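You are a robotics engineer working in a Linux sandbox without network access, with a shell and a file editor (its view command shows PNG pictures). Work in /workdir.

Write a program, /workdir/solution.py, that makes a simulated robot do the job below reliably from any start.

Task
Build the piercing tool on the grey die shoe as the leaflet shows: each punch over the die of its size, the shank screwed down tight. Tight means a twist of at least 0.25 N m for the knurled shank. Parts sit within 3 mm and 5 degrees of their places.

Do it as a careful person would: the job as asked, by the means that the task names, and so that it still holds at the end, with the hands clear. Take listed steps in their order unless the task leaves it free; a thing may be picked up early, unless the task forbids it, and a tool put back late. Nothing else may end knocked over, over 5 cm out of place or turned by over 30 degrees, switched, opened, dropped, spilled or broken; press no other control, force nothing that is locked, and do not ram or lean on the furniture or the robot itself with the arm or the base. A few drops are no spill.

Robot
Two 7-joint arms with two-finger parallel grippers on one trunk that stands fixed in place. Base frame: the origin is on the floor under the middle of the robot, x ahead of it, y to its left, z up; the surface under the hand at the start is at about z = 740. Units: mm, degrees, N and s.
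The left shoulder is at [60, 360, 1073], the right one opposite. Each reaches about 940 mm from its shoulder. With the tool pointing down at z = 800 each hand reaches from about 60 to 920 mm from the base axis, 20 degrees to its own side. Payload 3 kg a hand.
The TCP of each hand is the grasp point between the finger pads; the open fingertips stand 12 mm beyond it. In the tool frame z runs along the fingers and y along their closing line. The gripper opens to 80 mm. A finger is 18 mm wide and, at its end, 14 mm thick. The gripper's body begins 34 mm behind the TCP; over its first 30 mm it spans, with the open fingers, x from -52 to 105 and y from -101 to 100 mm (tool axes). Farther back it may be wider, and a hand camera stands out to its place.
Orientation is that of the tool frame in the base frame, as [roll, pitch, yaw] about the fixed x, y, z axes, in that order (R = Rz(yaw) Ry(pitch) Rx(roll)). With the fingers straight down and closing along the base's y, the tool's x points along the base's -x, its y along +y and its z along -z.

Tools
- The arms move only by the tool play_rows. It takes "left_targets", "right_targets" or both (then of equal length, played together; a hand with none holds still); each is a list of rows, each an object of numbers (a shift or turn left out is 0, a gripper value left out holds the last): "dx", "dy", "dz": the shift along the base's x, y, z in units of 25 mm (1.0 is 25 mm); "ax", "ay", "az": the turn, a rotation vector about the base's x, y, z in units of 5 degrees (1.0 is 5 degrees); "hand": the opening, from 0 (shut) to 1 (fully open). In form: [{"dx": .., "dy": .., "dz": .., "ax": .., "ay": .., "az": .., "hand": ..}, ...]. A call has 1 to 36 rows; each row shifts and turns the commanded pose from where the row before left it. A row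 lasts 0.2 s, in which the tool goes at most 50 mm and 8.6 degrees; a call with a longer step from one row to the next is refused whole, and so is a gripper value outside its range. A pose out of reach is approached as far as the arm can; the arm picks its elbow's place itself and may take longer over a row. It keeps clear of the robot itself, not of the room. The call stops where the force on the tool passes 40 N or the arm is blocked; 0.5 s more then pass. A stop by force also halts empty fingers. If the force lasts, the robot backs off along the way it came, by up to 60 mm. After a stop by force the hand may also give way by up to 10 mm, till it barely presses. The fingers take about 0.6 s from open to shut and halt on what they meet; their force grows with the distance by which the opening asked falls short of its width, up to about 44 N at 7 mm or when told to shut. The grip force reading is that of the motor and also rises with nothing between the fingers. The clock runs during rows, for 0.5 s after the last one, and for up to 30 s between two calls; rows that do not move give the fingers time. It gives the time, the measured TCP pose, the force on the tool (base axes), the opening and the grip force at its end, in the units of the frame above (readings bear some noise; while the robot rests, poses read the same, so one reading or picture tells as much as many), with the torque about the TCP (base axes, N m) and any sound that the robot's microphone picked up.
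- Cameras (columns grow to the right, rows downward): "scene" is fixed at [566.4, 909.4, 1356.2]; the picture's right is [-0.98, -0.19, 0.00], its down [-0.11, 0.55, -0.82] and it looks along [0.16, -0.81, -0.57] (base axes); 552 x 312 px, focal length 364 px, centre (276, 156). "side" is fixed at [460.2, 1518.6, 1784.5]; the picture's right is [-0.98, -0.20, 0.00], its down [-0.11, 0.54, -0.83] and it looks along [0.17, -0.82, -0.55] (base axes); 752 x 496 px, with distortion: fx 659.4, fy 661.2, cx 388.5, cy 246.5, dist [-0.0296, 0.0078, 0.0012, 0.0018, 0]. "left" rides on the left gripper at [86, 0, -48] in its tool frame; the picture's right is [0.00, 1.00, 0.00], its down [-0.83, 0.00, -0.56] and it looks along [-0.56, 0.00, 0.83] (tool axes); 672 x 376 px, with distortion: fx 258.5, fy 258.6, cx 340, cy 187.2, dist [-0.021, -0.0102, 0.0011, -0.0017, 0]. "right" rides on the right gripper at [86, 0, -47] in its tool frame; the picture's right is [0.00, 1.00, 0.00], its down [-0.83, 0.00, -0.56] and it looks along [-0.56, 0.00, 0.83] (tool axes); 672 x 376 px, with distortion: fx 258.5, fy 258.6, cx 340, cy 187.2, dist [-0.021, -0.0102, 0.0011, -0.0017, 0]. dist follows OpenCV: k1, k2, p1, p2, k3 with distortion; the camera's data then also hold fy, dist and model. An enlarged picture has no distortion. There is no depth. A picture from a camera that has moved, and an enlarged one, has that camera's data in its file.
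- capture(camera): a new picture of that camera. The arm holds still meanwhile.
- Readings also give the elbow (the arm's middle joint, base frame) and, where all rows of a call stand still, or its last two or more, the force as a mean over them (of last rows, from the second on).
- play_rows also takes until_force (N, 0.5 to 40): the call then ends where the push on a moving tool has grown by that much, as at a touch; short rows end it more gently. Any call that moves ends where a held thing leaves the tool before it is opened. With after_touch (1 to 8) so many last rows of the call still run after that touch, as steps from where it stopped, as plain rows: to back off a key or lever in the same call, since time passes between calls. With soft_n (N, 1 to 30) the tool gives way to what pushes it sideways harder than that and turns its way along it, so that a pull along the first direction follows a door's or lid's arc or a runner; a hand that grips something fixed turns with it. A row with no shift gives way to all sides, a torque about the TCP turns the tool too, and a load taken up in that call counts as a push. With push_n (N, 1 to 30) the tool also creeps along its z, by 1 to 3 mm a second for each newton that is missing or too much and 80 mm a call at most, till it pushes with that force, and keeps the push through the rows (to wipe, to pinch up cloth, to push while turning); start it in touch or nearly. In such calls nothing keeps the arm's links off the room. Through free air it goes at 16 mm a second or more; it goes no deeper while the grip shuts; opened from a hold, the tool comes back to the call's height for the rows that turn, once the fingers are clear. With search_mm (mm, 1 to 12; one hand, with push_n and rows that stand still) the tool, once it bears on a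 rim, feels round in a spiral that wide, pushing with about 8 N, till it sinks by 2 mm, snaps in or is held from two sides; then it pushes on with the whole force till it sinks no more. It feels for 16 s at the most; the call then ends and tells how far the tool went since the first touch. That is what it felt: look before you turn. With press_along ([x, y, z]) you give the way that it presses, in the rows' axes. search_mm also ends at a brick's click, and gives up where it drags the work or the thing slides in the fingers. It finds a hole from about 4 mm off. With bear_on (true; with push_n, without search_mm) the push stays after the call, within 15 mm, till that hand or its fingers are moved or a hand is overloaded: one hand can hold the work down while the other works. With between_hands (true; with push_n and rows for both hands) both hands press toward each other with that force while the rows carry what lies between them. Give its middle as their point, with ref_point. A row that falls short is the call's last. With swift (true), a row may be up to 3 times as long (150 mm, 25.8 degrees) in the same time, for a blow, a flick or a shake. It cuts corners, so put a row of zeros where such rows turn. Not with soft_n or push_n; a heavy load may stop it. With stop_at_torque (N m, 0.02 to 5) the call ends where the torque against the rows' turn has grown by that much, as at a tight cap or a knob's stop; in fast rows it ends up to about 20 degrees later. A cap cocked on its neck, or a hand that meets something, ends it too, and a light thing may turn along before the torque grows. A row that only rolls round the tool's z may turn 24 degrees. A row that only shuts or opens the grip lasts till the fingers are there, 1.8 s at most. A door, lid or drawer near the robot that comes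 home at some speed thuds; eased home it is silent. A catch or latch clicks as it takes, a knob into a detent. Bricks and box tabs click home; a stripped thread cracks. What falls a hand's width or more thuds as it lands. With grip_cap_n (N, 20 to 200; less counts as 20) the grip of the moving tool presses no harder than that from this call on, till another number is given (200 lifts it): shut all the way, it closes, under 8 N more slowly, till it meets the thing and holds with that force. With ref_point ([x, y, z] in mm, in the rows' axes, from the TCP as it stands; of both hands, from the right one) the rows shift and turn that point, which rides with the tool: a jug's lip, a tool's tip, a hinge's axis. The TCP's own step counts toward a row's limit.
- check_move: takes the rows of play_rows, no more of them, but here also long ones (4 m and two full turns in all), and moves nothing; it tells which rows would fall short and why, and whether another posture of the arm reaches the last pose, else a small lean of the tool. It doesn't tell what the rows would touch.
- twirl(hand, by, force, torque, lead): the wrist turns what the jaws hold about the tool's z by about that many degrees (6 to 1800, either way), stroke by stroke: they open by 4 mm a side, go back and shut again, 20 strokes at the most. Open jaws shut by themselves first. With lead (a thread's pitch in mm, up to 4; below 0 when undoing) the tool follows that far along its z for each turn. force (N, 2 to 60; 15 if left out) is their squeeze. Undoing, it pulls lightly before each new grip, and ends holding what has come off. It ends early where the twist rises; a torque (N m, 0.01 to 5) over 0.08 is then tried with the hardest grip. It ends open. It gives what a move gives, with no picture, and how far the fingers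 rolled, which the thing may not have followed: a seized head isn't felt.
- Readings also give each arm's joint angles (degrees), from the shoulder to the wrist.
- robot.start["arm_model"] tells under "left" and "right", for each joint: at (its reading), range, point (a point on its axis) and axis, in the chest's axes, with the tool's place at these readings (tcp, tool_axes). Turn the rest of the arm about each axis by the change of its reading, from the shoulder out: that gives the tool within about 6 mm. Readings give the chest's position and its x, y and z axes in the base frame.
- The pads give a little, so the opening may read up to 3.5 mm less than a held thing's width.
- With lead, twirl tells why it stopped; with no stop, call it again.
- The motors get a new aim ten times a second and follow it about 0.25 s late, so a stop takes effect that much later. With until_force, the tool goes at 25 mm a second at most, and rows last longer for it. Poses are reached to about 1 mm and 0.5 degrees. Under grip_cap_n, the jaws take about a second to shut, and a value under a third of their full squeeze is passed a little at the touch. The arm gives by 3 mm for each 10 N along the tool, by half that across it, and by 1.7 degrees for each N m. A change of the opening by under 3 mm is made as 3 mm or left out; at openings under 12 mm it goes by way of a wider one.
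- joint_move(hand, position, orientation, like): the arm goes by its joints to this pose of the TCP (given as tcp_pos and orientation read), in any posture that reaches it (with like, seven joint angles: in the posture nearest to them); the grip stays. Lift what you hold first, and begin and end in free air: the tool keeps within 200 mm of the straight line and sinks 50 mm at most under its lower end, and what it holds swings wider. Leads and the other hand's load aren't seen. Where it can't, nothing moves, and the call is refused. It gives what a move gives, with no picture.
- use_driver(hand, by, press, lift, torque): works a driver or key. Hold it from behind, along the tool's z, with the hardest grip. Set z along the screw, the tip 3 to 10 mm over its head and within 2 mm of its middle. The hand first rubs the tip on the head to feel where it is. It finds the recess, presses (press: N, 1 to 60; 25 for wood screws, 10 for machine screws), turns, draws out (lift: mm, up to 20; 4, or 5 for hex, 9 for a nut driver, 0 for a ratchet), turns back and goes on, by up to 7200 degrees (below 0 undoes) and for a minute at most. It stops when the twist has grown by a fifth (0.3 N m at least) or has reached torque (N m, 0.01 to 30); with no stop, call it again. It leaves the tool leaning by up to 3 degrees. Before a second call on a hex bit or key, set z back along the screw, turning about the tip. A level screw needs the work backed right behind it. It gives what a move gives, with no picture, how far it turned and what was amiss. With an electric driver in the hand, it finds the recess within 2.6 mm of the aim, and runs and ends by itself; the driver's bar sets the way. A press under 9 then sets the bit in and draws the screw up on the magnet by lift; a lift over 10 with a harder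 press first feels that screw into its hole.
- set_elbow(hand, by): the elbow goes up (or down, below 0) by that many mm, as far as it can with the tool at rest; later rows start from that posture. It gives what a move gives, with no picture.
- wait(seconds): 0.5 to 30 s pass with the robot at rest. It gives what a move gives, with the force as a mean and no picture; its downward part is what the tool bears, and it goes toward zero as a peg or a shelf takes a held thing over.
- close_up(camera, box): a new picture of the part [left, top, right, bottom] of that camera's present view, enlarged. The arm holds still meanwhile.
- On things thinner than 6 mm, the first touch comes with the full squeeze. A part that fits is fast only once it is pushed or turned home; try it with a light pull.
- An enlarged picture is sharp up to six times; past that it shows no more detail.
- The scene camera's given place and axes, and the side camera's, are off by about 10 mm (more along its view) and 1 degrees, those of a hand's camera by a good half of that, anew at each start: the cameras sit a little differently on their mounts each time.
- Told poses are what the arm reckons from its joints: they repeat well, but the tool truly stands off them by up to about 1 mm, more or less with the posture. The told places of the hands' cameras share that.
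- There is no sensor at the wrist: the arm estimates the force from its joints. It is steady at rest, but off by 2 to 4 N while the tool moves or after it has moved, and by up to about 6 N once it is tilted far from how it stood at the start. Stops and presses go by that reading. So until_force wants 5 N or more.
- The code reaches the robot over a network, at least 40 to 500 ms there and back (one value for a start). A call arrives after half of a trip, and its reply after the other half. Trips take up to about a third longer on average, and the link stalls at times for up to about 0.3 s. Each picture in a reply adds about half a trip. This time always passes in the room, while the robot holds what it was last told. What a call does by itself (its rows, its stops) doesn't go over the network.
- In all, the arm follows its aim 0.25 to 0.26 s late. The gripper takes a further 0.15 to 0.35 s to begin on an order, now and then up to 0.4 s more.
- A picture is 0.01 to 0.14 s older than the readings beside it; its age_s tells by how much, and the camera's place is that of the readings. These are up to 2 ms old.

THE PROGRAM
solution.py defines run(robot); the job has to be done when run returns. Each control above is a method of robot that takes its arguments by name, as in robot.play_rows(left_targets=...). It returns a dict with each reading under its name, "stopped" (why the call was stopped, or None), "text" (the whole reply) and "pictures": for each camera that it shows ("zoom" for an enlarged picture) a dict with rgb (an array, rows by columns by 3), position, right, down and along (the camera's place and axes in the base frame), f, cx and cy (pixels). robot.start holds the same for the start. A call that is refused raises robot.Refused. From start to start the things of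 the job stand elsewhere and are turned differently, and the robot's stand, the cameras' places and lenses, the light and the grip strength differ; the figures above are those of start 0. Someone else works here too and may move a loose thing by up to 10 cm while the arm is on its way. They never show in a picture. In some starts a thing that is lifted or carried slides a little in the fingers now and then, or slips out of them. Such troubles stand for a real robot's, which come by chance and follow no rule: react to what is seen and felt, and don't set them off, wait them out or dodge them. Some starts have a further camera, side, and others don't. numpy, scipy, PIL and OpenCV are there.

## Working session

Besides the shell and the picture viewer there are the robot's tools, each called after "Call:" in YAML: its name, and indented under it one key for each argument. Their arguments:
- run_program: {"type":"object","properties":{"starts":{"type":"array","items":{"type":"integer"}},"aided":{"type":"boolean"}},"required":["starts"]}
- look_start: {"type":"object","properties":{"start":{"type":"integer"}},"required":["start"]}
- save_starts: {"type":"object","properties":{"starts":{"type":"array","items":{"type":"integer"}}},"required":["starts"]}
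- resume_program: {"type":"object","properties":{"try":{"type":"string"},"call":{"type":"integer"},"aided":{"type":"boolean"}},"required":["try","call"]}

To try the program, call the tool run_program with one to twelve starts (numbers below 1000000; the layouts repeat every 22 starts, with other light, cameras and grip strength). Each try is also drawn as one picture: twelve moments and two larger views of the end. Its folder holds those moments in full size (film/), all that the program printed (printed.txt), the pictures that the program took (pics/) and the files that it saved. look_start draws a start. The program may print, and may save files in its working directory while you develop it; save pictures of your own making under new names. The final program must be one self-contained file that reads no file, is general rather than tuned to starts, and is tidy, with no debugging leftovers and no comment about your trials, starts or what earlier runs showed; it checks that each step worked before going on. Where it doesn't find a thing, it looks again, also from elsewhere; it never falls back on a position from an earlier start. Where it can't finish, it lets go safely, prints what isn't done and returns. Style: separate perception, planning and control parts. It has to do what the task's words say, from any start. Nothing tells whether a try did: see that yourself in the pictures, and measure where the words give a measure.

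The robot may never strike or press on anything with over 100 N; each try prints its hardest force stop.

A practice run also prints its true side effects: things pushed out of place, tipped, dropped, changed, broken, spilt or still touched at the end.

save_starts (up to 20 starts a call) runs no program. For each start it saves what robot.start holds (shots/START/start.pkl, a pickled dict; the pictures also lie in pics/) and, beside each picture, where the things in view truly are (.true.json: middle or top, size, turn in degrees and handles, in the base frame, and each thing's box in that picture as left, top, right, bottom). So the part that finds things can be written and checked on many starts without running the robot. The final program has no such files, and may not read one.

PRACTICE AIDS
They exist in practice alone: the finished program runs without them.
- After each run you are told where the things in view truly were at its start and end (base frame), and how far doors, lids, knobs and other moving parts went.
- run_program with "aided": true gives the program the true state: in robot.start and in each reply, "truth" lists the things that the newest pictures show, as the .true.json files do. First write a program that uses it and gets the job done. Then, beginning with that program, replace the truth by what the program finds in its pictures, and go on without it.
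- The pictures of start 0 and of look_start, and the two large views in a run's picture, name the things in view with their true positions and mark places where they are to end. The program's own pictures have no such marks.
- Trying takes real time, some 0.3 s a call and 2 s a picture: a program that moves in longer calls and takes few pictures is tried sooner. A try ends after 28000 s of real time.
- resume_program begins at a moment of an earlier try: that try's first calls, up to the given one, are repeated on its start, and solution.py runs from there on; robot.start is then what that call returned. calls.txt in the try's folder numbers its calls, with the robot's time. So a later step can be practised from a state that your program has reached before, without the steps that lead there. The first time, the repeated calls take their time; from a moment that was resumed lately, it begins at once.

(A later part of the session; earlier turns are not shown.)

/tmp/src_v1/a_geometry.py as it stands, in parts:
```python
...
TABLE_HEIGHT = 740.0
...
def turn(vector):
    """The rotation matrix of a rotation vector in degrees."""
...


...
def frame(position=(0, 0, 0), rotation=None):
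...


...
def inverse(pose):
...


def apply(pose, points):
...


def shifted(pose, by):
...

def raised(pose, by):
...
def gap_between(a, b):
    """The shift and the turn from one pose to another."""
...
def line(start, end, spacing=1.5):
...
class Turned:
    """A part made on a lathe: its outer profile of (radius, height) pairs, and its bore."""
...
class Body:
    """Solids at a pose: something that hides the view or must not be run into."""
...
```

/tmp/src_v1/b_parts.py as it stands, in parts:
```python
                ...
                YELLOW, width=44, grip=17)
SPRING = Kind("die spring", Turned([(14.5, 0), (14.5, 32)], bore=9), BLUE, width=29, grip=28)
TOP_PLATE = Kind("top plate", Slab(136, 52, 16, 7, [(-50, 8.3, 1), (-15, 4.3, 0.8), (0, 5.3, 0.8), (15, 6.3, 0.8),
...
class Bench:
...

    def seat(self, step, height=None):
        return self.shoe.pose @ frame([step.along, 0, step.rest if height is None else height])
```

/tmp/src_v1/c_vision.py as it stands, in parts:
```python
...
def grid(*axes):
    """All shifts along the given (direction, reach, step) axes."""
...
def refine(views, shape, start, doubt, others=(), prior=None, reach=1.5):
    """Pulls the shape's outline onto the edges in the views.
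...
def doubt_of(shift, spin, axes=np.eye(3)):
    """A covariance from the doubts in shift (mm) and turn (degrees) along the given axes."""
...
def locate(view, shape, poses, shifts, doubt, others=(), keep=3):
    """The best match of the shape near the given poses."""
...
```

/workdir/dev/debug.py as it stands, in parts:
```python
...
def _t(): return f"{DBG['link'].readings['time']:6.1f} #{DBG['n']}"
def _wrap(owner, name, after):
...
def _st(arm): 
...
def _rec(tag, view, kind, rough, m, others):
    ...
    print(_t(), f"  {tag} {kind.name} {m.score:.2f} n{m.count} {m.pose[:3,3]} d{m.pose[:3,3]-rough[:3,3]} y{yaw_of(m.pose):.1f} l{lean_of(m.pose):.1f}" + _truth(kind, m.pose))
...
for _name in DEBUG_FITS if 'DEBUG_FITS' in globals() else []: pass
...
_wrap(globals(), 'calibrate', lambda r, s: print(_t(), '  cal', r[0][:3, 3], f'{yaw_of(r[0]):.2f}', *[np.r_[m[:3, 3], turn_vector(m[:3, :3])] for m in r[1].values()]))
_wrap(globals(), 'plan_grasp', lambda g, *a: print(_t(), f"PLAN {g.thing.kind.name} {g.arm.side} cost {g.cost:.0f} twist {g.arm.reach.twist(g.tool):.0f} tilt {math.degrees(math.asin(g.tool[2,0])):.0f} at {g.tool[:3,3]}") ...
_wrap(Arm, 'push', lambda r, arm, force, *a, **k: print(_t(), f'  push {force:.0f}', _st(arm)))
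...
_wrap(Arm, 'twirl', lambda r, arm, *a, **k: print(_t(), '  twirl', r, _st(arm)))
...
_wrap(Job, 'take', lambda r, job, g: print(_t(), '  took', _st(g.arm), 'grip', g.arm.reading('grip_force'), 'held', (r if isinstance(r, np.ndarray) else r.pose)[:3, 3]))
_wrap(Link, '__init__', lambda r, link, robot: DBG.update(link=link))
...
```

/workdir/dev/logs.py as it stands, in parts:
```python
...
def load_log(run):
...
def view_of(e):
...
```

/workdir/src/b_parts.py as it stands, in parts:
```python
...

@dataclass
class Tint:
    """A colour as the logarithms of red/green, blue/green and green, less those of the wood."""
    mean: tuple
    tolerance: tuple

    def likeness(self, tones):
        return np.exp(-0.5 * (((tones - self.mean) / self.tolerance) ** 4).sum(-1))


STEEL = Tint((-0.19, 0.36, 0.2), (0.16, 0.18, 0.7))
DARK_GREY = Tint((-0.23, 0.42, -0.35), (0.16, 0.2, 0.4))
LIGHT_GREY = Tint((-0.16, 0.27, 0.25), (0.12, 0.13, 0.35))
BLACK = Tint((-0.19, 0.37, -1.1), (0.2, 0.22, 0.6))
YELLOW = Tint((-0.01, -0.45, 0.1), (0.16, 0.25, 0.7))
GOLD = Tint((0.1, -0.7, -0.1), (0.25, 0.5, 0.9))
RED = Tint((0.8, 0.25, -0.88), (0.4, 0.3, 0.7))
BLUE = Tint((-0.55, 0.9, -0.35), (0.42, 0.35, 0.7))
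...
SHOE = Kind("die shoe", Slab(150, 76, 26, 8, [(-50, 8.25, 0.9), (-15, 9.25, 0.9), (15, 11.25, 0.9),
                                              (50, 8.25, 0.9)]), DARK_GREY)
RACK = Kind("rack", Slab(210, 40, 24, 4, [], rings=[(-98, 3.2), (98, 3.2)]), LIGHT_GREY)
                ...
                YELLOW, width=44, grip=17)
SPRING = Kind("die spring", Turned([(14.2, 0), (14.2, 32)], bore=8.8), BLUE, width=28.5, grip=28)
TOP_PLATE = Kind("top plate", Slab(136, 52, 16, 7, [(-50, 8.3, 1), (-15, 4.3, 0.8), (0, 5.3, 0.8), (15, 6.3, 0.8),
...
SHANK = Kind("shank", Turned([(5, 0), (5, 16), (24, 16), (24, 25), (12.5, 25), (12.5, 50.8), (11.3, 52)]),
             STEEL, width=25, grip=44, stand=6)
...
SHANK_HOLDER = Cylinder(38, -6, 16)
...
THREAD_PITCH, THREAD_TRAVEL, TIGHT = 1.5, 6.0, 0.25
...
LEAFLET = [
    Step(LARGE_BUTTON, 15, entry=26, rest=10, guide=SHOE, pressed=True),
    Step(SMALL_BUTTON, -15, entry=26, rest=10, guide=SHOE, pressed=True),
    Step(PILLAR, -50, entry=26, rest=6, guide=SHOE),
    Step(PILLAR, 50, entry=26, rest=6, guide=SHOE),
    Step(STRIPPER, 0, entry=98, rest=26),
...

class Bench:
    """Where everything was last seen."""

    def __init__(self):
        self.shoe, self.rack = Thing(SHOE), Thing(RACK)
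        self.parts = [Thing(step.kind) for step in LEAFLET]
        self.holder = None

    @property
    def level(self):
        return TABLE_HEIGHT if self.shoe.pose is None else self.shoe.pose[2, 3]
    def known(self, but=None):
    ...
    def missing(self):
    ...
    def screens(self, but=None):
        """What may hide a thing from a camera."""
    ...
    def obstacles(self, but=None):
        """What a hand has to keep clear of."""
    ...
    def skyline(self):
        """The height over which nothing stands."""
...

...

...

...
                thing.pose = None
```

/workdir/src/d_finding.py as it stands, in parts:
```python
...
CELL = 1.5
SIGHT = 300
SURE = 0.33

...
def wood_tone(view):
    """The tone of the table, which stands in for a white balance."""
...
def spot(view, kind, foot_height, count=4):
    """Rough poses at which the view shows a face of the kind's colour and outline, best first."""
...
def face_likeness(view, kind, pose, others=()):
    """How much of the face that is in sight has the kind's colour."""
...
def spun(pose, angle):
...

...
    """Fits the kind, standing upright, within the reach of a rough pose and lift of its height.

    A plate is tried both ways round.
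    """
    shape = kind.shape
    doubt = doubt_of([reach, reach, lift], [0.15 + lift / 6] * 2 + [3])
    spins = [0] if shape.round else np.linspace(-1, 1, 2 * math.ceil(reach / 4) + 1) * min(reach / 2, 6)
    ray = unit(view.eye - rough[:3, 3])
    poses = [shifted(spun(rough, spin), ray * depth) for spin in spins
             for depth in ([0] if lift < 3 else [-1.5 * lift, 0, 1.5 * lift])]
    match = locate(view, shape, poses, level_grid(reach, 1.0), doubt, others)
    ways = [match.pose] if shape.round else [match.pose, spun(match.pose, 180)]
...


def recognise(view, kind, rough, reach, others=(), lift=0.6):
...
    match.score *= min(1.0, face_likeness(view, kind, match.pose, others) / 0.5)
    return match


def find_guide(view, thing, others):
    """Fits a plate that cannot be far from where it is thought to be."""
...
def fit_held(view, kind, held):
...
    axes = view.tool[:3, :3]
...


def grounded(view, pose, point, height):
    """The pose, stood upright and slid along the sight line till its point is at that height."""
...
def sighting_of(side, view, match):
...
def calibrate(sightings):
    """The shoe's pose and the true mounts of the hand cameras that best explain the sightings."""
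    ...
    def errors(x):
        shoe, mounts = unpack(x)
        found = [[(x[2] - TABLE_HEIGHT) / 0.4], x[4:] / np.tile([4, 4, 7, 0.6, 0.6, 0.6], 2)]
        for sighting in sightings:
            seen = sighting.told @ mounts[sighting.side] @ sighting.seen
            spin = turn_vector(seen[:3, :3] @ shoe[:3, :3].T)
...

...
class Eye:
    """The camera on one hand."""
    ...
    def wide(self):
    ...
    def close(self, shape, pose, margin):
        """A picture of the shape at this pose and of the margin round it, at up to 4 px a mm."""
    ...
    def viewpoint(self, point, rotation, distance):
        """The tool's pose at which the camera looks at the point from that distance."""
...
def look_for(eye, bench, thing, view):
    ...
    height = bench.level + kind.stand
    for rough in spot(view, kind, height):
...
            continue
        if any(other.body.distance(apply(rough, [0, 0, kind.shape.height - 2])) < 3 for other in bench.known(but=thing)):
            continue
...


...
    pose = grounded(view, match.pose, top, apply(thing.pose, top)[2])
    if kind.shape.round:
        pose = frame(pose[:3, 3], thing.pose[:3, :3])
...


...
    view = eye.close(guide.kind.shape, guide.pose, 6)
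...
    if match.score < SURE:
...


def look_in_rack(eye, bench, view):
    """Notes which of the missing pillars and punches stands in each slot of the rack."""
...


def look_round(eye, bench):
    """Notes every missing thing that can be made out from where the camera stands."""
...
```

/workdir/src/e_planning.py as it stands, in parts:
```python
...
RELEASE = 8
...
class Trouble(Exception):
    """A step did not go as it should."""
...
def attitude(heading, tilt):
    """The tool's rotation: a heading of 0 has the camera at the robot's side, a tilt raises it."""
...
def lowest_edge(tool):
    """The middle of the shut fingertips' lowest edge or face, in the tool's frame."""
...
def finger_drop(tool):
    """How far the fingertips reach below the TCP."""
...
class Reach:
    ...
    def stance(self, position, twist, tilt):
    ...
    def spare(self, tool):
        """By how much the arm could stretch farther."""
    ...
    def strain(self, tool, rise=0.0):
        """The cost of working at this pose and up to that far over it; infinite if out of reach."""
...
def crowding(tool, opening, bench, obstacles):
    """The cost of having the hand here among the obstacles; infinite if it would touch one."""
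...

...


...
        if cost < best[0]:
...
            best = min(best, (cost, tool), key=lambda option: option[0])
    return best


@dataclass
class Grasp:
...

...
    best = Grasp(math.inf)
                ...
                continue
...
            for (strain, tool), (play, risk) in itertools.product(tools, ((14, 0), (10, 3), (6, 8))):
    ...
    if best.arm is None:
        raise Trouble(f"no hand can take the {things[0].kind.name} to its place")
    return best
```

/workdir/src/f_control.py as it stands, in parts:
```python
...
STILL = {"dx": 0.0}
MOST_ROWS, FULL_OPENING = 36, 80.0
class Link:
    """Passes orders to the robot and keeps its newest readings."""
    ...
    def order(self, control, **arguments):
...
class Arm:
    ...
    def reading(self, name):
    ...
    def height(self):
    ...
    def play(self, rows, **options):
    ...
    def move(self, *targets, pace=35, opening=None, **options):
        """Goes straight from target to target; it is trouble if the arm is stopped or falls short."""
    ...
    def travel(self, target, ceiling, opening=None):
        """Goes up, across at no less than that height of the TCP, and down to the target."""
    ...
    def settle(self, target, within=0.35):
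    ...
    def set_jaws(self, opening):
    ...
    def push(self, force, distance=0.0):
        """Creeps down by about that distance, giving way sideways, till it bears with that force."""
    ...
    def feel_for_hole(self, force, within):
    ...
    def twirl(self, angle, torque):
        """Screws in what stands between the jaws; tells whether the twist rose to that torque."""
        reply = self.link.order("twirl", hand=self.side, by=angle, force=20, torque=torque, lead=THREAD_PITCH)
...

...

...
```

```bash
cd /workdir && cp -r src /tmp/src_v1 && python3 - <<'EOF'
import re
def sub(path, old, new, count=1):
    s=open(path).read(); assert old in s, (path, old); open(path,'w').write(s.replace(old,new,count))

# ---- parts
p='src/b_parts.py'
sub(p,'Turned([(14.5, 0), (14.5, 32)], bore=9), BLUE, width=29','Turned([(14.2, 0), (14.2, 32)], bore=8.8), BLUE, width=28.5')
sub(p,'''class Bench:
    """Where everything was last seen."""
''','''@dataclass
class Berth:
    """A place to put a part."""
    pose: np.ndarray
    depth: float = 0.0      # how far over that pose the part meets its hole or its pillars
    guide: Thing = None     # the plate whose hole it goes into
    pressed: bool = False

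    @property
    def mouth(self):
        return apply(self.pose, [0, 0, self.depth])


class Bench:
    """Where everything was last seen."""
''')
sub(p,'''    def seat(self, step, height=None):
        return self.shoe.pose @ frame([step.along, 0, step.rest if height is None else height])
''','''    def berth(self, step):
        guide = next((thing for thing in self.known() if thing.kind is step.guide), None)
        return Berth(self.shoe.pose @ frame([step.along, 0, step.rest]), step.entry - step.rest, guide, step.pressed)

    def home(self, thing):
        """The berth in which a loose part stands now."""
        if thing.kind.stand == 0:
            return Berth(thing.pose)
        if thing.kind is SHANK:
            return Berth(thing.pose, SHANK_HOLDER.high)
        return Berth(thing.pose, RACK.shape.height - thing.kind.stand, self.rack)

    def forget_loose_parts(self):
        self.rack.pose = self.holder = None
        for thing in self.parts:
            if not thing.fitted:
                thing.pose = None
''')

# ---- finding
p='src/d_finding.py'
sub(p,'''def recognise(view, kind, rough, reach, others=(), lift=0.6):
    """Fits the kind, standing upright, within the reach of a rough pose and lift of its height.

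    A plate is tried both ways round. The score also counts the colour of the face.
    """''','''def fit_upright(view, kind, rough, reach, others=(), lift=0.6):
    """Fits the kind, standing upright, within the reach of a rough pose and lift of its height.

    A plate is tried both ways round.
    """''')
sub(p,'''    match = max((refine([view], shape, pose, doubt, others) for pose in ways), key=lambda m: m.score)
    match.score *= min(1.0, face_likeness(view, kind, match.pose, others) / 0.5)
    return match
''','''    return max((refine([view], shape, pose, doubt, others) for pose in ways), key=lambda m: m.score)


def recognise(view, kind, rough, reach, others=(), lift=0.6):
    """Like fit_upright, but the score also counts the colour of the face."""
    match = fit_upright(view, kind, rough, reach, others, lift)
    match.score *= min(1.0, face_likeness(view, kind, match.pose, others) / 0.5)
    return match
''')
sub(p,'''    axes = view.tool[:3, :3]
    return refine([view], kind.shape, view.tool @ held, doubt_of([1, 0.5, 1], [0.3, 1.5, 0.3], axes))
''','''    """Fits a part between the jaws, where it may have slid along them or swung about their line."""
    axes = view.tool[:3, :3]
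    steady = refine([view], kind.shape, view.tool @ held, doubt_of([1, 0.5, 1], [0.3, 1.5, 0.3], axes))
    poses = [view.tool @ frame(rotation=turn([0, swing, 0])) @ held for swing in range(-20, 21, 4)]
    shifts = grid((axes[:, 0], 10, 1.0), (axes[:, 2], 10, 1.0))
    moved = locate(view, kind.shape, poses, shifts, doubt_of([3, 0.5, 3], [0.5, 4, 0.5], axes), keep=4)
    return moved if moved.score > steady.score + 0.05 else steady
''')
sub(p,'(x[2] - TABLE_HEIGHT) / 1.0','(x[2] - TABLE_HEIGHT) / 0.4')
sub(p,'''    for rough in spot(view, kind, height):
        if any(''','''    for rough in spot(view, kind, height):
        if abs(rough[1, 3] - view.eye[1]) > SIGHT:
            continue
        if any(''')
sub(p,'SURE = 0.33','SIGHT = 300\nSURE = 0.33')

# ---- planning
p='src/e_planning.py'
s=open(p).read()
a=s.index('def lowest_hold'); b=s.index('@dataclass\nclass Grasp')
s=s[:a]+'''def lowest_hold(berth, tool):
    """The tool's pose over a berth at which the part is in as far as the fingers can take it."""
    return raised(tool, berth.pressed * max(0, berth.mouth[2] + finger_drop(tool) - tool[2, 3]))


def plan_placing(reach, kind, held, berth, bench, obstacles):
    """The cost and the tool's pose of the best way to hold the part in its berth."""
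    best = (math.inf, None)
    for spin in range(0, 360, 10) if kind.shape.round else [0]:
        tool = spun(berth.pose, spin) @ inverse(held)
        cost = reach.strain(tool, berth.depth + 20)
        if cost < best[0]:
            lowest = raised(lowest_hold(berth, tool), 5 * berth.pressed)
            cost += crowding(lowest, kind.width + RELEASE, bench, obstacles)
            best = min(best, (cost, tool), key=lambda option: option[0])
    return best


'''+s[b:]
s=s.replace('''def plan_grasp(arms, things, step, bench):
    """The best arm, part and grasp for this step."""''','''def plan_grasp(arms, things, berth, bench):
    """The best arm, part and grasp to fill the berth."""''')
s=s.replace('''            cost += plan_placing(arm.reach, step, inverse(tools[0][1]) @ thing.pose, bench, obstacles)[0]''','''            held = inverse(tools[0][1]) @ thing.pose
            cost += plan_placing(arm.reach, thing.kind, held, berth, bench, obstacles)[0]''')
s=s.replace('{step.kind.name} to its place','{things[0].kind.name} to its place')
open(p,'w').write(s)
EOF
cat > src/g_task.py <<'EOF'
# ----------------------------------------------------------------------------------------------
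# The job
# ----------------------------------------------------------------------------------------------

ATTEMPTS = 5
LOOKOUTS = [("left", (640, 280, 1020)), ("right", (640, -150, 1020)), ("left", (700, 100, 1000)),
            ("right", (660, -330, 1000)), ("left", (660, 470, 1000))]
PARKING = (680, 520, 1000)
FAR_VIEWS = [(40, 0, 210), (-60, 0, 210), (-170, 0, 210), (0, 0, 330), (-150, 25, 230), (-185, 40, 220)]
NEAR_VIEWS = [(-180, 35, 130), (-150, 42, 130), (-180, 0, 110), (0, 0, 110)]


@dataclass
class Hold:
    """A part in a hand."""
    arm: Arm
    thing: Thing
    pose: np.ndarray    # in the tool's frame
    home: Berth

    @property
    def kind(self):
        return self.thing.kind

    @property
    def firm(self):
        return abs(self.arm.width - self.kind.width + 0.6) < 2.5

    def over(self, berth):
        """The height of the part over its place in the berth."""
        return (self.arm.pose @ self.pose)[2, 3] - berth.pose[2, 3]


class Job:
    def __init__(self, robot):
        link = Link(robot)
        self.arms = {side: Arm(link, side) for side in ("left", "right")}
        self.eyes = {arm: Eye(robot, arm) for arm in self.arms.values()}
        self.bench = Bench()
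        self.sightings = []
        self.delivered = {}
        self.to_do = [f"fit the {step.kind.name}" for step in LEAFLET] + ["tighten the shank"]

    def build(self):
        self.survey()
        for step in LEAFLET:
            self.persist(self.fit, step)
        self.persist(self.tighten)

    def persist(self, action, *arguments):
        for attempt in range(1, ATTEMPTS + 1):
            try:
                action(*arguments)
                self.to_do.pop(0)
                return
            except Trouble as trouble:
                if attempt == ATTEMPTS:
                    raise
                print(f"Trying again to {self.to_do[0]}: {trouble}.")

    # Getting about

    def ceiling(self, below_tcp=15):
        return self.bench.skyline() + 20 + below_tcp

    def park(self, arm):
        place = np.multiply(PARKING, [1, arm.reach.sign, 1])
        if np.linalg.norm(arm.pose[:3, 3] - place) > 20:
            arm.travel(arm.reach.stance(place, 0, 0), self.ceiling() + 40)

    def make_room_for(self, arm):
        for other in self.arms.values():
            if other is not arm:
                self.park(other)

    def look_out(self, side, position):
        """Takes a camera to a lookout and gives its eye."""
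        arm = self.arms[side]
        self.make_room_for(arm)
        arm.travel(frame(position, attitude(0, 0)), self.ceiling() + 40, opening=FULL_OPENING)
        eye = self.eyes[arm]
        eye.wood = wood_tone(eye.wide())
        return eye

    # Surveying

    def survey(self):
        """Finds the shoe, learns the cameras' mounts from it and finds the parts."""
        self.find_shoe()
        for views in (FAR_VIEWS, NEAR_VIEWS):
            for arm in self.arms.values():
                self.sight_shoe(arm, views)
            self.bench.forget_loose_parts()
            self.search()

    def find_shoe(self):
        for side, position in LOOKOUTS:
            eye = self.look_out(side, position)
            if any(self.note_shoe(eye, rough) for rough in spot(eye.wide(), SHOE, TABLE_HEIGHT)):
                return
        raise Trouble("the die shoe is nowhere to be seen")

    def note_shoe(self, eye, rough):
        """Takes a picture of the shoe and lets it improve the shoe's pose and the cameras' mounts."""
        first = all(sighting.side != eye.side for sighting in self.sightings)
        view = eye.close(SHOE.shape, rough, 30 if first else 14)
        match = recognise(view, SHOE, rough, 24 if first else 10, self.bench.screens(but=self.bench.shoe), lift=6)
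        if match.score < SURE:
            return False
        self.sightings.append(sighting_of(eye.side, view, match))
        self.bench.shoe.pose, mounts = calibrate(self.sightings)
        for each in self.eyes.values():
            each.mount = mounts[each.side]
        return True

    def sight_shoe(self, arm, views):
        self.make_room_for(arm)
        eye, shoe = self.eyes[arm], self.bench.shoe
        for twist, tilt, distance in views:
            top = apply(shoe.pose, [0, 0, SHOE.shape.height])
            tool = eye.viewpoint(top, arm.reach.stance(top, twist, tilt)[:3, :3], distance)
            if arm.reach.strain(tool) + crowding(tool, FULL_OPENING, self.bench, self.bench.obstacles()) < 15:
                arm.travel(tool, self.ceiling(), opening=FULL_OPENING)
                self.note_shoe(eye, shoe.pose)

    def search(self):
        """Looks from one place after another till nothing is missing."""
        for side, position in LOOKOUTS:
            if self.bench.missing():
                look_round(self.look_out(side, position), self.bench)

    # Fitting a part

    def fit(self, step):
        berth = self.bench.berth(step)
        if step not in self.delivered:
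            self.delivered[step] = self.deliver(step.kind, berth)
        hold = self.delivered[step]
        if step.pressed:
            self.press(hold.arm, step.kind, berth)
        if not self.sits(hold.arm, step.kind, berth):
            raise Trouble(f"the {step.kind.name} is not seen at its place")
        hold.thing.pose, hold.thing.fitted = berth.pose, True

    def deliver(self, kind, berth):
        """Fetches a part of this kind and lets go of it in the berth."""
        if any(thing.kind is kind for thing in self.bench.missing()):
            self.search()
        things = [thing for thing in self.bench.known() if thing.kind is kind and not thing.fitted]
        if not things:
            raise Trouble(f"the {kind.name} is nowhere to be seen")
        hold = self.take(plan_grasp(self.arms.values(), things, berth, self.bench))
        try:
            self.place(hold, berth)
        except Trouble:
            if hold.firm:
                self.place(hold, hold.home)
                hold.thing.pose = hold.home.pose
            raise
        return hold

    def take(self, grasp):
        arm, thing, kind = grasp.arm, grasp.thing, grasp.thing.kind
        eye, others = self.eyes[arm], self.bench.screens(but=thing)
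        above = kind.shape.height - kind.grip + finger_drop(grasp.tool) + 10
        self.make_room_for(arm)
        arm.travel(raised(grasp.tool, above), self.ceiling(), opening=grasp.opening)
        pose = look_again(eye, thing, 6, others)
        if pose is None:
            self.lose(arm, thing)
            raise Trouble(f"the {kind.name} is not where it was")
        tool = pose @ inverse(thing.pose) @ grasp.tool
        thing.pose = pose
        arm.settle(raised(tool, above), within=0.6)
        arm.move(tool, pace=5, until_force=14)
        arm.settle(tool, within=0.5)
        arm.set_jaws(0)
        arm.play([STILL] * 3)
        hold = Hold(arm, thing, inverse(arm.pose) @ pose, self.bench.home(thing))
        if not hold.firm:
            arm.set_jaws(grasp.opening)
            self.lose(arm, thing)
            raise Trouble(f"the jaws did not close on the {kind.name}")
        pose = look_again(eye, thing, 2, others)
        if pose is not None:
            hold.pose = inverse(arm.pose) @ pose
        thing.pose = None
        arm.move(raised(arm.pose, 26), pace=7)
        return hold

    def lose(self, arm, thing):
        """Backs off and looks for a part that is not where it was thought to be."""
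        thing.pose = None
        arm.move(raised(arm.pose, max(0, self.bench.level + 220 - arm.height)), opening=FULL_OPENING)
        look_round(self.eyes[arm], self.bench)

    def place(self, hold, berth):
        for attempts_left in (2, 1, 0):
            try:
                self.bring(hold, berth)
                self.insert(hold, berth)
                return
            except Trouble as trouble:
                if not attempts_left or not hold.firm:
                    raise
                print(f"Aiming again: {trouble}.")
                hold.arm.move(raised(hold.arm.pose, max(0, berth.depth + 9 - hold.over(berth))), pace=7)

    def bring(self, hold, berth):
        """Carries the part to just over its berth."""
        arm, kind, eye = hold.arm, hold.kind, self.eyes[hold.arm]
        for attempt in range(3):
            _, tool = plan_placing(arm.reach, kind, hold.pose, berth, self.bench, self.bench.obstacles())
            if tool is None:
                raise Trouble(f"the {kind.name} cannot be brought to its place as it is held")
            arm.travel(raised(tool, berth.depth + 9), self.ceiling(max(15, kind.grip)))
            if not self.has_slid(hold):
                break
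        if berth.guide is not None:
            tool = shifted(tool, offset_of_mouth(eye, berth, hold, self.bench))
        arm.settle(raised(tool, berth.depth + 2.5))

    def has_slid(self, hold):
        """Checks that the part is still in the hand, and notes where if it has moved there."""
        if not hold.firm:
            raise Trouble(f"the {hold.kind.name} slipped out of the fingers")
        view = self.eyes[hold.arm].close(hold.kind.shape, hold.arm.pose @ hold.pose, 14)
        match = fit_held(view, hold.kind, hold.pose)
        seen = inverse(view.tool) @ match.pose
        shift, swing = gap_between(seen, hold.pose)
        slid = match.score > SURE and (shift > 2 or swing > 2.5)
        if slid:
            print(f"The {hold.kind.name} has slid by {shift:.1f} mm and {swing:.1f} degrees in the fingers.")
            hold.pose = seen
        return slid

    def insert(self, hold, berth):
        """Pushes the part in as far as the fingers can, and lets go."""
        arm, kind = hold.arm, hold.kind
        seated = raised(arm.pose, -hold.over(berth))
        lowest = lowest_hold(berth, seated)[2, 3] - seated[2, 3]
        on_rim = berth.depth - 1.2 if berth.depth > 5 else berth.depth + 2
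        force = light = max(6.0, arm.reading("ft_force")[2] + 5)
        arm.push(light, 4)
        if hold.over(berth) > on_rim:
            arm.feel_for_hole(light + 2, 3)
        if hold.over(berth) > on_rim:
            raise Trouble(f"the {kind.name} does not find its way in")
        while hold.over(berth) > lowest + 1.2 and force < kind.force + light:
            before = hold.over(berth)
            arm.push(force, before - lowest)
            force += 6 * (before - hold.over(berth) < 3)
        arm.push(1)
        arm.set_jaws(kind.width + RELEASE)

    def press(self, arm, kind, berth):
        """Presses the part home with the shut fingertips."""
        top = apply(berth.pose, [0, 0, kind.shape.height])
        tool = frame(top, arm.pose[:3, :3]) @ frame(-lowest_edge(arm.pose))
        arm.move(raised(arm.pose, max(0, tool[2, 3] + 20 - arm.height)), pace=10)
        arm.move(raised(tool, 16), opening=0)
        arm.settle(raised(tool, 12), within=0.6)
        for force in (10, 20, 30):
            arm.push(min(force, kind.force), arm.height - tool[2, 3])
            if arm.height < tool[2, 3] + 0.6:
                break
        proud = arm.height - tool[2, 3]
        arm.push(1)
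        if proud > 1.5:
            raise Trouble(f"the {kind.name} stands {proud:.1f} mm too high")

    def sits(self, arm, kind, berth):
        """Rises and looks whether the part sits in its berth."""
        top = apply(berth.pose, [0, 0, kind.shape.height])
        arm.move(raised(arm.pose, max(0, max(top[2] + 50, berth.mouth[2] + 30) - arm.height)), pace=15)
        arm.set_jaws(min(FULL_OPENING, kind.width + 36))
        view = self.eyes[arm].close(kind.shape, berth.pose, 10)
        match = fit_upright(view, kind, berth.pose, 3, self.bench.screens())
        shift, spin = gap_between(match.pose, berth.pose)
        return match.score > SURE and shift < 3 and (spin < 4 or kind.shape.round)

    # Tightening the shank

    def tighten(self):
        shank = next(thing for thing in self.bench.parts if thing.kind is SHANK)
        point = apply(shank.pose, [0, 0, SHANK.grip])
        arm = max(self.arms.values(), key=lambda arm: arm.reach.spare(arm.reach.stance(point, 0, 0)))
        self.make_room_for(arm)
        tool = arm.reach.stance(point, -45, 0)
        arm.travel(raised(tool, 30), self.ceiling(), opening=SHANK.width + 14)
        pose = look_again(self.eyes[arm], shank, 3, self.bench.screens(but=shank))
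        if pose is None:
            raise Trouble("the shank is not seen in its hole")
        tool = shifted(tool, (pose - shank.pose)[:3, 3])
        arm.settle(raised(tool, 30))
        arm.move(tool, pace=5, until_force=14)
        arm.settle(tool)
        for _ in range(3):
            if arm.twirl(900, 0.4):
                break
        else:
            raise Trouble("the shank does not come tight")
        torque = arm.wring(0.45)
        print(f"torque {torque:.2f}")
        if torque < TIGHT + 0.05:
            raise Trouble(f"the shank took only {torque:.2f} N m")
        berth = Berth(raised(shank.pose, -THREAD_TRAVEL))
        shank.pose = None
        if not self.sits(arm, SHANK, berth):
            raise Trouble("the shank is not seen screwed down")
        shank.pose = berth.pose

    def clear(self):
        for arm in self.arms.values():
            self.park(arm)


def run(robot):
    job = Job(robot)
    try:
        job.build()
    except Trouble as trouble:
        print(f"Stopped: {trouble}. Not done: {', '.join(job.to_do)}.")
    else:
        print("The piercing tool is built and its shank is tight.")
    job.clear()
EOF
python3 - <<'EOF'
def sub(path, old, new, count=1):
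    s=open(path).read(); assert old in s, (path, old); open(path,'w').write(s.replace(old,new,count))
p='/workdir/src/d_finding.py'
sub(p,'''def look_in_rack(''','''def look_again(eye, thing, reach, others):
    """The exact pose of a thing that stands within the reach of where it was seen, or None."""
    kind, top = thing.kind, [0, 0, thing.kind.shape.height]
    view = eye.close(kind.shape, thing.pose, reach + 6)
    match = fit_upright(view, kind, thing.pose, reach, others)
    pose = grounded(view, match.pose, top, apply(thing.pose, top)[2])
    if kind.shape.round:
        pose = frame(pose[:3, 3], thing.pose[:3, :3])
    return pose if match.score > SURE and gap_between(pose, thing.pose)[1] < 6 else None


def offset_of_mouth(eye, berth, hold, bench):
    """How far the hole of a berth is seen beside the place where it was thought to be."""
    guide = berth.guide
    view = eye.close(guide.kind.shape, guide.pose, 6)
    match = find_guide(view, guide, bench.screens(but=guide) + [Body(hold.kind.shape.solids, view.tool @ hold.pose)])
    if match.score < SURE:
        return np.zeros(3)
    hole = apply(inverse(guide.pose), berth.mouth)
    return apply(grounded(view, match.pose, hole, berth.mouth[2]), hole) - berth.mouth


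def look_in_rack(''')
p='/workdir/src/f_control.py'
sub(p,'''        return reply["fingers rolled"], "torque asked for" in (reply["stopped"] or "")
''','''        return "torque asked for" in (reply["stopped"] or "")

    def twist_felt(self):
        """The mean torque about the vertical while the hand rests."""
        return np.mean([self.link.order("wait", seconds=0.5)[f"{self.side}_moment"][2] for _ in range(6)])

    def wring(self, torque):
        """Grips hard, turns slowly clockwise up to that torque and lets go; gives the torque reached."""
        opening = self.width
        self.set_jaws(0)
        self.play([{"az": -0.2}] * 25, stop_at_torque=torque)
        loaded = self.twist_felt()
        self.set_jaws(opening)
        return loaded - self.twist_felt()
''')
p='/workdir/dev/debug.py'
sub(p,"_wrap(globals(), 'recognise', lambda r, view, kind, rough, reach, others=(), **k: _rec('see', view, kind, rough, r, others))",
"_wrap(globals(), 'fit_upright', lambda r, view, kind, rough, reach, others=(), *a, **k: _rec('fit', view, kind, rough, r, others))\n_wrap(globals(), 'face_likeness', lambda r, *a: print(_t(), f'     tint {r:.2f}'))")
sub(p,"lambda g, arms, things, step, bench: print(_t(), f\"PLAN {step.kind.name}","lambda g, *a: print(_t(), f\"PLAN {g.thing.kind.name}")
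sub(p,"_wrap(Job, 'take'","_wrap(Arm, 'twist_felt', lambda r, arm: print(_t(), f'  twist {r:.2f}', _st(arm)))\n_wrap(Job, 'take'")
EOF
grep -n "moment" runs/014_start0/printed.txt | head -5; head -c 1500 runs/014_start0/printed.txt; dev/build.sh d
```

```text
[('top p', -91.0, 820.0), ('knurl', -84.0, 847.0)]
g t 661.3 [790.7 129.4 866.4] [179.9, 0.1, 174.1] F [-0.8, 1.1, 0.3] M [-0.14, -0.2, 0.16] w 24.3 44.3 [-128  -76  111   62   68   78  -11]
[('top p', -91.0, 820.0), ('knurl', -84.0, 847.0)]
171.5 [-0.15, -0.22, 0.47] [('top p', -93.0, 820.0), ('knurl', -87.0, 847.0)]
168.8 [-0.17, -0.33, 0.58] [('top p', -93.0, 820.0), ('knurl', -88.0, 847.0)]
166.0 [-0.1, -0.33, 0.68] [('top p', -93.0, 820.0), ('knurl', -90.0, 847.0)]
163.1 [-0.17, -0.29, 0.61] [('top p', -93.0, 820.0), ('knurl', -91.0, 847.0)]
160.0 [-0.22, -0.42, 0.57] [('top p', -93.0, 820.0), ('knurl', -91.0, 847.0)]
156.7 [-0.14, -0.39, 0.37] [('top p', -93.0, 820.0), ('knurl', -91.0, 847.0)]
153.7 [-0.19, -0.35, 0.4] [('top p', -93.0, 820.0), ('knurl', -91.0, 847.0)]
150.4 [-0.2, -0.36, 0.38] [('top p', -93.0, 820.0), ('knurl', -92.0, 847.0)]
147.3 [-0.17, -0.26, 0.14] [('top p', -93.0, 820.0), ('knurl', -91.0, 847.0)]
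144.7 [-0.17, -0.17, 0.38] [('top p', -93.0, 820.0), ('knurl', -92.0, 847.0)]
o t 679.1 [790.5 129.6 866.3] [179.7, 0.5, 144.2] F [-0.4, 0.6, 0.4] M [-0.16, -0.24, -0.01] w 40.4 0.1 [-128  -75  113   63   66   77  -41]
[('top p', -92.0, 820.0), ('knurl', -91.0, 847.0)]
1543 solution.py
```

Call:
run_program:
  starts: [0,1]
  aided: true

```text
start 0: the program ran to its end; ended at 835 s after 413 calls; force stops 1, the hardest at 84 N; side effects: none; picture: runs/016_start0/film.png
truly, at the start (base frame, mm): stripper plate middle [631.0, 409.0, 747.0], turned -70.0 degrees; top plate middle [730.0, 269.0, 748.0], turned -89.0 degrees; guide pillar middle [820.0, -60.0, 790.0], turned -90.0 degrees; small die button middle [712.0, 110.0, 748.0], turned -68.0 degrees; blue die spring middle [838.0, 308.0, 756.0], turned -67.0 degrees; small punch middle [820.0, -160.0, 777.0], turned -90.0 degrees; guide pillar middle [820.0, -110.0, 790.0], turned -90.0 degrees; large die button middle [723.0, -19.0, 748.0], turned -93.0 degrees; blue die spring middle [853.0, 361.0, 756.0], turned -76.0 degrees; large punch middle [820.0, -210.0, 777.0], turned -90.0 degrees; knurled shank middle [700.0, -180.0, 772.0], turned -90.0 degrees
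truly, at the end (base frame, mm): stripper plate middle [790.0, 130.0, 773.0], turned -90.0 degrees; top plate middle [790.0, 130.0, 820.0], turned -92.0 degrees; guide pillar middle [791.0, 180.0, 792.0], turned -72.0 degrees; small die button middle [790.0, 145.0, 758.0], turned -70.0 degrees; blue die spring middle [789.0, 80.0, 796.0], turned -140.0 degrees; small punch middle [790.0, 145.0, 804.0], turned -59.0 degrees; guide pillar middle [789.0, 80.0, 792.0], turned -83.0 degrees; large die button middle [790.0, 115.0, 758.0], turned -83.0 degrees; blue die spring middle [791.0, 180.0, 796.0], turned -106.0 degrees; large punch middle [790.0, 115.0, 804.0], turned -81.0 degrees; knurled shank middle [790.0, 130.0, 847.0], turned 125.0 degrees
29.23 826.53] d[ 0.   -0.42 -0.03] y-90.2 l0.4 err[-0.14  0.08 -0.47] tilt0
 669.8 #385   settle l [789.9 129.  900.2] h-62 t0.2 r-0.1 F[-0.9 -0.3  1.2] w38.5 off [-0.01  0.04 -0.36]
 672.2 #386   settle l [789.9 129.3 870.4] h-62 t-0.1 r0.1 F[-1.  -0.3  1.7] w38.5 off [-0.01  0.34 -0.16]
 672.2 #387   ! ['stopped: the force on the tool passed its limit at 84 N (the readings are from after the stop); the commanded pose is now the measured one']
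 674.1 #387   twirl False l [790.8 129.  869.2] h-63 t-0.1 r-0.0 F[-0.1  1.3  0.7] w25.1
 737.6 #388   twirl False l [790.  130.4 867.2] h-63 t-0.8 r0.2 F[-2.1  0.2 -0.2] w38.7
 737.6 #389   ! ['stopped: the twist at the wrist rose to the torque asked for']
 801.1 #389   twirl True l [789.3 130.  864.8] h-133 t-0.1 r0.2 F[-0.5  0.  -0.3] w39.3
 802.8 #391   ! ['stopped in row 4 (left hand): the torque grew by the amount asked; the commanded pose is now the measured one']
 811.3 #397   twist 0.09 l [789.6 130.  864.7] h-135 t-0.1 r0.1 F[-0.5  0.1 -0.3] w24.3
 820.1 #404   twist 0.01 l [789.6 130.  864.7] h-135 t-0.1 r0.1 F[-0.7  0.2 -0.4] w39.3
torque 0.08
Trying again to tighten the shank: the shank took only 0.08 N m.
 823.9 #405   travel l [789.8 129.8 900.8] h-62 t-0.3 r0.1 F[-0.7 -0.2  0.7] w39.3 [ 12  51   9  66  -8  63 -42]
 823.9 #406   fit shank 0.22 n285 [789.46 130.99 824.67] d[-0.33  1.34 -1.89] y-90.2 l0.2 err[-0.63  0.99  3.67] tilt0
Trying again to tighten the shank: the shank is not seen in its hole.
 826.2 #407   travel l [789.8 129.9 900. ] h-63 t0.3 r-0.2 F[0.1 0.1 0.4] w39.3 [ 12  52   9  65  -8  64 -42]
 826.2 #408   fit shank 0.23 n285 [789.57 130.92 824.45] d[-0.23  1.27 -2.11] y-90.2 l0.1 err[-0.48  0.95  3.45] tilt0
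Trying again to tighten the shank: the shank is not seen in its hole.
 828.4 #409   travel l [789.8 129.8 900.7] h-63 t0.2 r-0.1 F[-0.2  0.4  0.8] w39.3 [ 12  52   9  65  -8  64 -42]
 828.4 #410   fit shank 0.23 n286 [789.62 131.21 823.55] d[-0.18  1.56 -3.01] y-90.2 l0.1 err[-0.42  1.24  2.55] tilt0
Trying again to tighten the shank: the shank is not seen in its hole.
 830.6 #411   travel l [789.3 129.5 900.5] h-63 t-0.4 r0.2 F[-1.2  1.1 -0.7] w39.3 [ 12  51   9  67  -8  62 -42]
 830.6 #412   fit shank 0.23 n285 [789.52 130.84 824.41] d[-0.27  1.19 -2.15] y-90.2 l0.1 err[-0.51  0.86  3.41] tilt0
Stopped: the shank is not seen in its hole. Not done: tighten the shank.
 835.0 #413   travel l [ 680.2  519.4 1000.9] h14 t0.0 r0.2 F[-0.3 -1.  -0.1] w39.3 [ -7  20  -9 103   3  58  -2]

start 1: the program ran to its end; ended at 467 s after 349 calls; force stops 0; side effects: none; picture: runs/016_start1/film.png
truly, at the start (base frame, mm): stripper plate middle [617.0, 305.0, 747.0], turned -89.0 degrees; top plate middle [690.0, 331.0, 748.0], turned -88.0 degrees; guide pillar middle [820.0, -60.0, 790.0], turned -90.0 degrees; small die button middle [627.0, -33.0, 748.0], turned -118.0 degrees; blue die spring middle [743.0, 226.0, 756.0], turned -111.0 degrees; small punch middle [820.0, -160.0, 777.0], turned -90.0 degrees; guide pillar middle [820.0, -110.0, 790.0], turned -90.0 degrees; large die button middle [676.0, 32.0, 748.0], turned -117.0 degrees; blue die spring middle [856.0, 269.0, 756.0], turned -112.0 degrees; large punch middle [820.0, -210.0, 777.0], turned -90.0 degrees; knurled shank middle [700.0, -180.0, 772.0], turned -90.0 degrees
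truly, at the end (base frame, mm): stripper plate middle [617.0, 305.0, 747.0], turned -89.0 degrees; top plate middle [690.0, 331.0, 748.0], turned -88.0 degrees; guide pillar middle [820.0, -60.0, 790.0], turned -90.0 degrees; small die button middle [790.0, 145.0, 758.0], turned -97.0 degrees; blue die spring middle [743.0, 226.0, 756.0], turned -111.0 degrees; small punch middle [820.0, -160.0, 777.0], turned -90.0 degrees; guide pillar middle [820.0, -110.0, 790.0], turned -90.0 degrees; large die button middle [790.0, 115.0, 758.0], turned -107.0 degrees; blue die spring middle [856.0, 269.0, 756.0], turned -112.0 degrees; large punch middle [820.0, -210.0, 777.0], turned -90.0 degrees; knurled shank middle [700.0, -180.0, 772.0], turned -90.0 degrees
.6] w80.0 [ 13  13 -11 112   3  55   1]
 459.1 #341   fit guide pillar 0.11 n143 [955.06 205.1  743.66] d[-4.15 -4.39 -0.21] y-98.8 l0.1 err[135.09 265.06  -0.34] tilt0
 459.1 #341      tint 0.79
 459.1 #341   fit large punch 0.05 n135 [960.3  214.02 744.  ] d[1.09 4.52 0.13] y-98.8 l0.0 err[140.32 424.01  -0.  ] tilt0
 459.1 #341      tint 0.00
 459.1 #341   fit small punch 0.04 n116 [957.61 211.27 743.71] d[-1.6   1.77 -0.16] y-98.8 l0.0 err[137.61 371.26  -0.29] tilt0
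 459.1 #341      tint 0.00
 459.1 #342   fit guide pillar 0.06 n145 [953.17 161.8  743.67] d[ 1.63  1.71 -0.19] y-98.8 l0.0 err[133.15 221.8   -0.33] tilt0
 459.1 #342      tint 0.98
 459.1 #342   fit large punch 0.13 n133 [953.29 157.43 743.82] d[ 1.74 -2.66 -0.04] y-98.8 l0.1 err[133.34 367.41  -0.18] tilt0
 459.1 #342      tint 0.00
 459.1 #342   fit small punch 0.17 n116 [957.35 159.61 744.25] d[ 5.8  -0.48  0.38] y-98.8 l0.1 err[137.29 319.66   0.25] tilt0
 459.1 #342      tint 0.08
 459.1 #343   fit guide pillar 0.14 n143 [942.35 108.15 743.53] d[-1.53 -2.53 -0.34] y-98.8 l0.2 err[122.43 168.06  -0.47] tilt0
 459.1 #343      tint 0.56
 459.1 #343   fit large punch 0.15 n133 [946.78 111.41 743.71] d[ 2.9   0.73 -0.15] y-98.8 l0.0 err[126.76 321.41  -0.29] tilt0
 459.1 #343      tint 0.02
 459.1 #343   fit small punch 0.08 n117 [942.77 105.52 743.53] d[-1.11 -5.16 -0.33] y-98.8 l0.1 err[122.72 265.55  -0.47] tilt0
 459.1 #343      tint 0.01
 463.4 #344   travel r [ 679.9 -520.6 1000.2] h-14 t-0.2 r-0.1 F[-1.8  0.2  0.7] w80.0 [  3  21 -20 103   8  58  -5]
 464.7 #345   travel l [659.7 470.  999.7] h0 t-0.1 r0.2 F[ 0.7 -0.3 -0.6] w80.0 [ -8  14  -3 110   1  55 -11]
 464.7 #348   fit guide pillar 0.10 n145 [941.43 112.31 743.83] d[-2.45  1.63 -0.04] y-98.8 l0.1 err[121.45 172.37  -0.17] tilt0
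 464.7 #348      tint 0.86
 464.7 #348   fit large punch 0.12 n133 [948.04 108.62 743.94] d[ 4.16 -2.06  0.07] y-98.8 l0.0 err[128.04 318.63  -0.06] tilt0
 464.7 #348      tint 0.01
 464.7 #348   fit small punch 0.14 n116 [947.6  111.16 743.89] d[3.72 0.48 0.03] y-98.8 l0.1 err[127.54 271.1   -0.11] tilt0
 464.7 #348      tint 0.00
Stopped: the guide pillar is nowhere to be seen. Not done: fit the guide pillar, fit the guide pillar, fit the stripper plate, fit the die spring, fit the die spring, fit the top plate, fit the large punch, fit the small punch, fit the shank, tighten the shank.
 467.1 #349   travel l [680.3 521.  999.9] h14 t0.0 r-0.1 F[ 0.1 -0.9 -1.1] w80.0 [-10  20  -6 103   2  58  -2]
```

```bash
cd /workdir
grep -n "PLAN shank" runs/016_start0/printed.txt; awk '/PLAN shank/{f=1} f' runs/016_start0/printed.txt | cut -c1-170 | head -32; sed -n 378,392p runs/016_start0/calls.txt; grep -E "slid|Aim|Trying|FEEL" runs/016_start0/printed.txt | cut -c1-150
```

```text
349: 621.6 #361 PLAN shank left cost 20 twist -180 tilt 16 at [ 700.55 -180.87  789.56]
 621.6 #361 PLAN shank left cost 20 twist -180 tilt 16 at [ 700.55 -180.87  789.56]
 629.6 #362   travel r [ 680.7 -520.1 1001.2] h-15 t-0.1 r-0.1 F[ 0.  -0.4  0.4] w48.6 [  2  21 -19 102   8  58  -5]
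 637.3 #363   travel l [ 699.  -181.1  823.3] h140 t16.2 r0.1 F[0.1 1.  1.2] w39.8 [  24   72   32   52  -39   48 -166]
 637.3 #364   fit shank 0.38 n291 [ 699.65 -179.94  745.44] d[-0.89  0.93 -0.12] y-0.0 l0.3 err[-0.28  0.17 -0.56] tilt0
 638.7 #365   settle l [ 699.6 -180.   821.2] h140 t16.1 r0.1 F[0.8 0.9 1.3] w39.8 off [-0.25 -0.22 -0.38]
 641.0 #366   settle l [ 699.7 -180.1  789.4] h140 t15.8 r-0.3 F[-0.7  1.2  1.4] w39.8 off [-0.15 -0.32 -0.16]
 643.9 #369   fit shank 0.41 n206 [ 699.37 -179.87  745.02] d[-0.49 -0.09 -0.53] y-0.1 l0.6 err[-0.77  0.37 -0.98] tilt0
 645.9 #370   took l [ 700.  -180.3  815.8] h140 t15.8 r-0.2 F[ 0.2  0.2 -1.7] w24.4 grip 44.1 held [-12.28   0.16  42.19]
 650.0 #371   travel l [789.7 130.1 880.3] h170 t15.6 r-0.4 F[ 0.   0.4 -2.7] w24.4 [  -4   48   27   85  -34   39 -154]
 650.0 #372   held shank 0.40 n205 [789.76 129.82 835.5 ] d[-0.29  0.38 -0.44] y29.5 l0.8 err[-0.59 -0.08 -0.5 ] tilt0
 650.0 #373   guide top plate 0.60 n255 [790.56 129.59 812.  ] d[ 0.76 -0.05  0.44] y-90.4 l0.3 err[ 0.52 -0.4  -0.  ] tilt0
 655.0 #377   settle l [790.3 129.1 873.4] h170 t15.6 r-0.3 F[-0.2  0.1 -1.2] w24.4 off [-0.27 -0.51 -0.6 ]
 657.2 #378   push 6 l [790.  129.3 870.6] h170 t15.7 r-0.2 F[-1.5  0.9  3.6] w24.4
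 659.5 #379   push 1 l [790.  129.3 870.6] h170 t15.7 r-0.2 F[-0.3 -0.1 -1.8] w24.4
 664.8 #383   fit shank 0.36 n293 [789.71 129.3  825.68] d[-0.08 -0.35 -0.88] y-90.2 l0.3 err[-0.42  0.39 -1.32] tilt0
 669.8 #384   travel l [789.9 129.  900.2] h-62 t0.2 r-0.1 F[-0.9 -0.3  1.2] w38.5 [ 12  52  10  65  -8  64 -41]
 669.8 #385   fit shank 0.37 n285 [789.8  129.23 826.53] d[ 0.   -0.42 -0.03] y-90.2 l0.4 err[-0.14  0.08 -0.47] tilt0
 669.8 #385   settle l [789.9 129.  900.2] h-62 t0.2 r-0.1 F[-0.9 -0.3  1.2] w38.5 off [-0.01  0.04 -0.36]
 672.2 #386   settle l [789.9 129.3 870.4] h-62 t-0.1 r0.1 F[-1.  -0.3  1.7] w38.5 off [-0.01  0.34 -0.16]
 672.2 #387   ! ['stopped: the force on the tool passed its limit at 84 N (the readings are from after the stop); the commanded pose is now the measured one']
 674.1 #387   twirl False l [790.8 129.  869.2] h-63 t-0.1 r-0.0 F[-0.1  1.3  0.7] w25.1
 737.6 #388   twirl False l [790.  130.4 867.2] h-63 t-0.8 r0.2 F[-2.1  0.2 -0.2] w38.7
 737.6 #389   ! ['stopped: the twist at the wrist rose to the torque asked for']
 801.1 #389   twirl True l [789.3 130.  864.8] h-133 t-0.1 r0.2 F[-0.5  0.  -0.3] w39.3
 802.8 #391   ! ['stopped in row 4 (left hand): the torque grew by the amount asked; the commanded pose is now the measured one']
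 811.3 #397   twist 0.09 l [789.6 130.  864.7] h-135 t-0.1 r0.1 F[-0.5  0.1 -0.3] w24.3
 820.1 #404   twist 0.01 l [789.6 130.  864.7] h-135 t-0.1 r0.1 F[-0.7  0.2 -0.4] w39.3
torque 0.08
Trying again to tighten the shank: the shank took only 0.08 N m.
 823.9 #405   travel l [789.8 129.8 900.8] h-62 t-0.3 r0.1 F[-0.7 -0.2  0.7] w39.3 [ 12  51   9  66  -8  63 -42]
 823.9 #406   fit shank 0.22 n285 [789.46 130.99 824.67] d[-0.33  1.34 -1.89] y-90.2 l0.2 err[-0.63  0.99  3.67] tilt0
Trying again to tighten the shank: the shank is not seen in its hole.
378 657.2 s play_rows
379 659.5 s play_rows
380 661.2 s play_rows
381 662.9 s play_rows
382 664.8 s play_rows
383 664.9 s close_up
384 669.8 s play_rows
385 670.0 s close_up
386 672.2 s play_rows
387 674.1 s twirl
388 737.6 s twirl
389 801.1 s twirl
390 802.8 s play_rows
391 804.3 s play_rows
392 805.5 s wait
The small die button has slid by 3.0 mm and 1.3 degrees in the fingers.
 238.0 #143   FEEL l [789.9 144.6 780.3] h-20 t-1.8 r0.8 F[ 0.   0.9 -0.4] w16.8 stopped in row 4 (left hand): it sank and bears again, or is held fro
Trying again to tighten the shank: the shank took only 0.08 N m.
Trying again to tighten the shank: the shank is not seen in its hole.
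Trying again to tighten the shank: the shank is not seen in its hole.
Trying again to tighten the shank: the shank is not seen in its hole.
```

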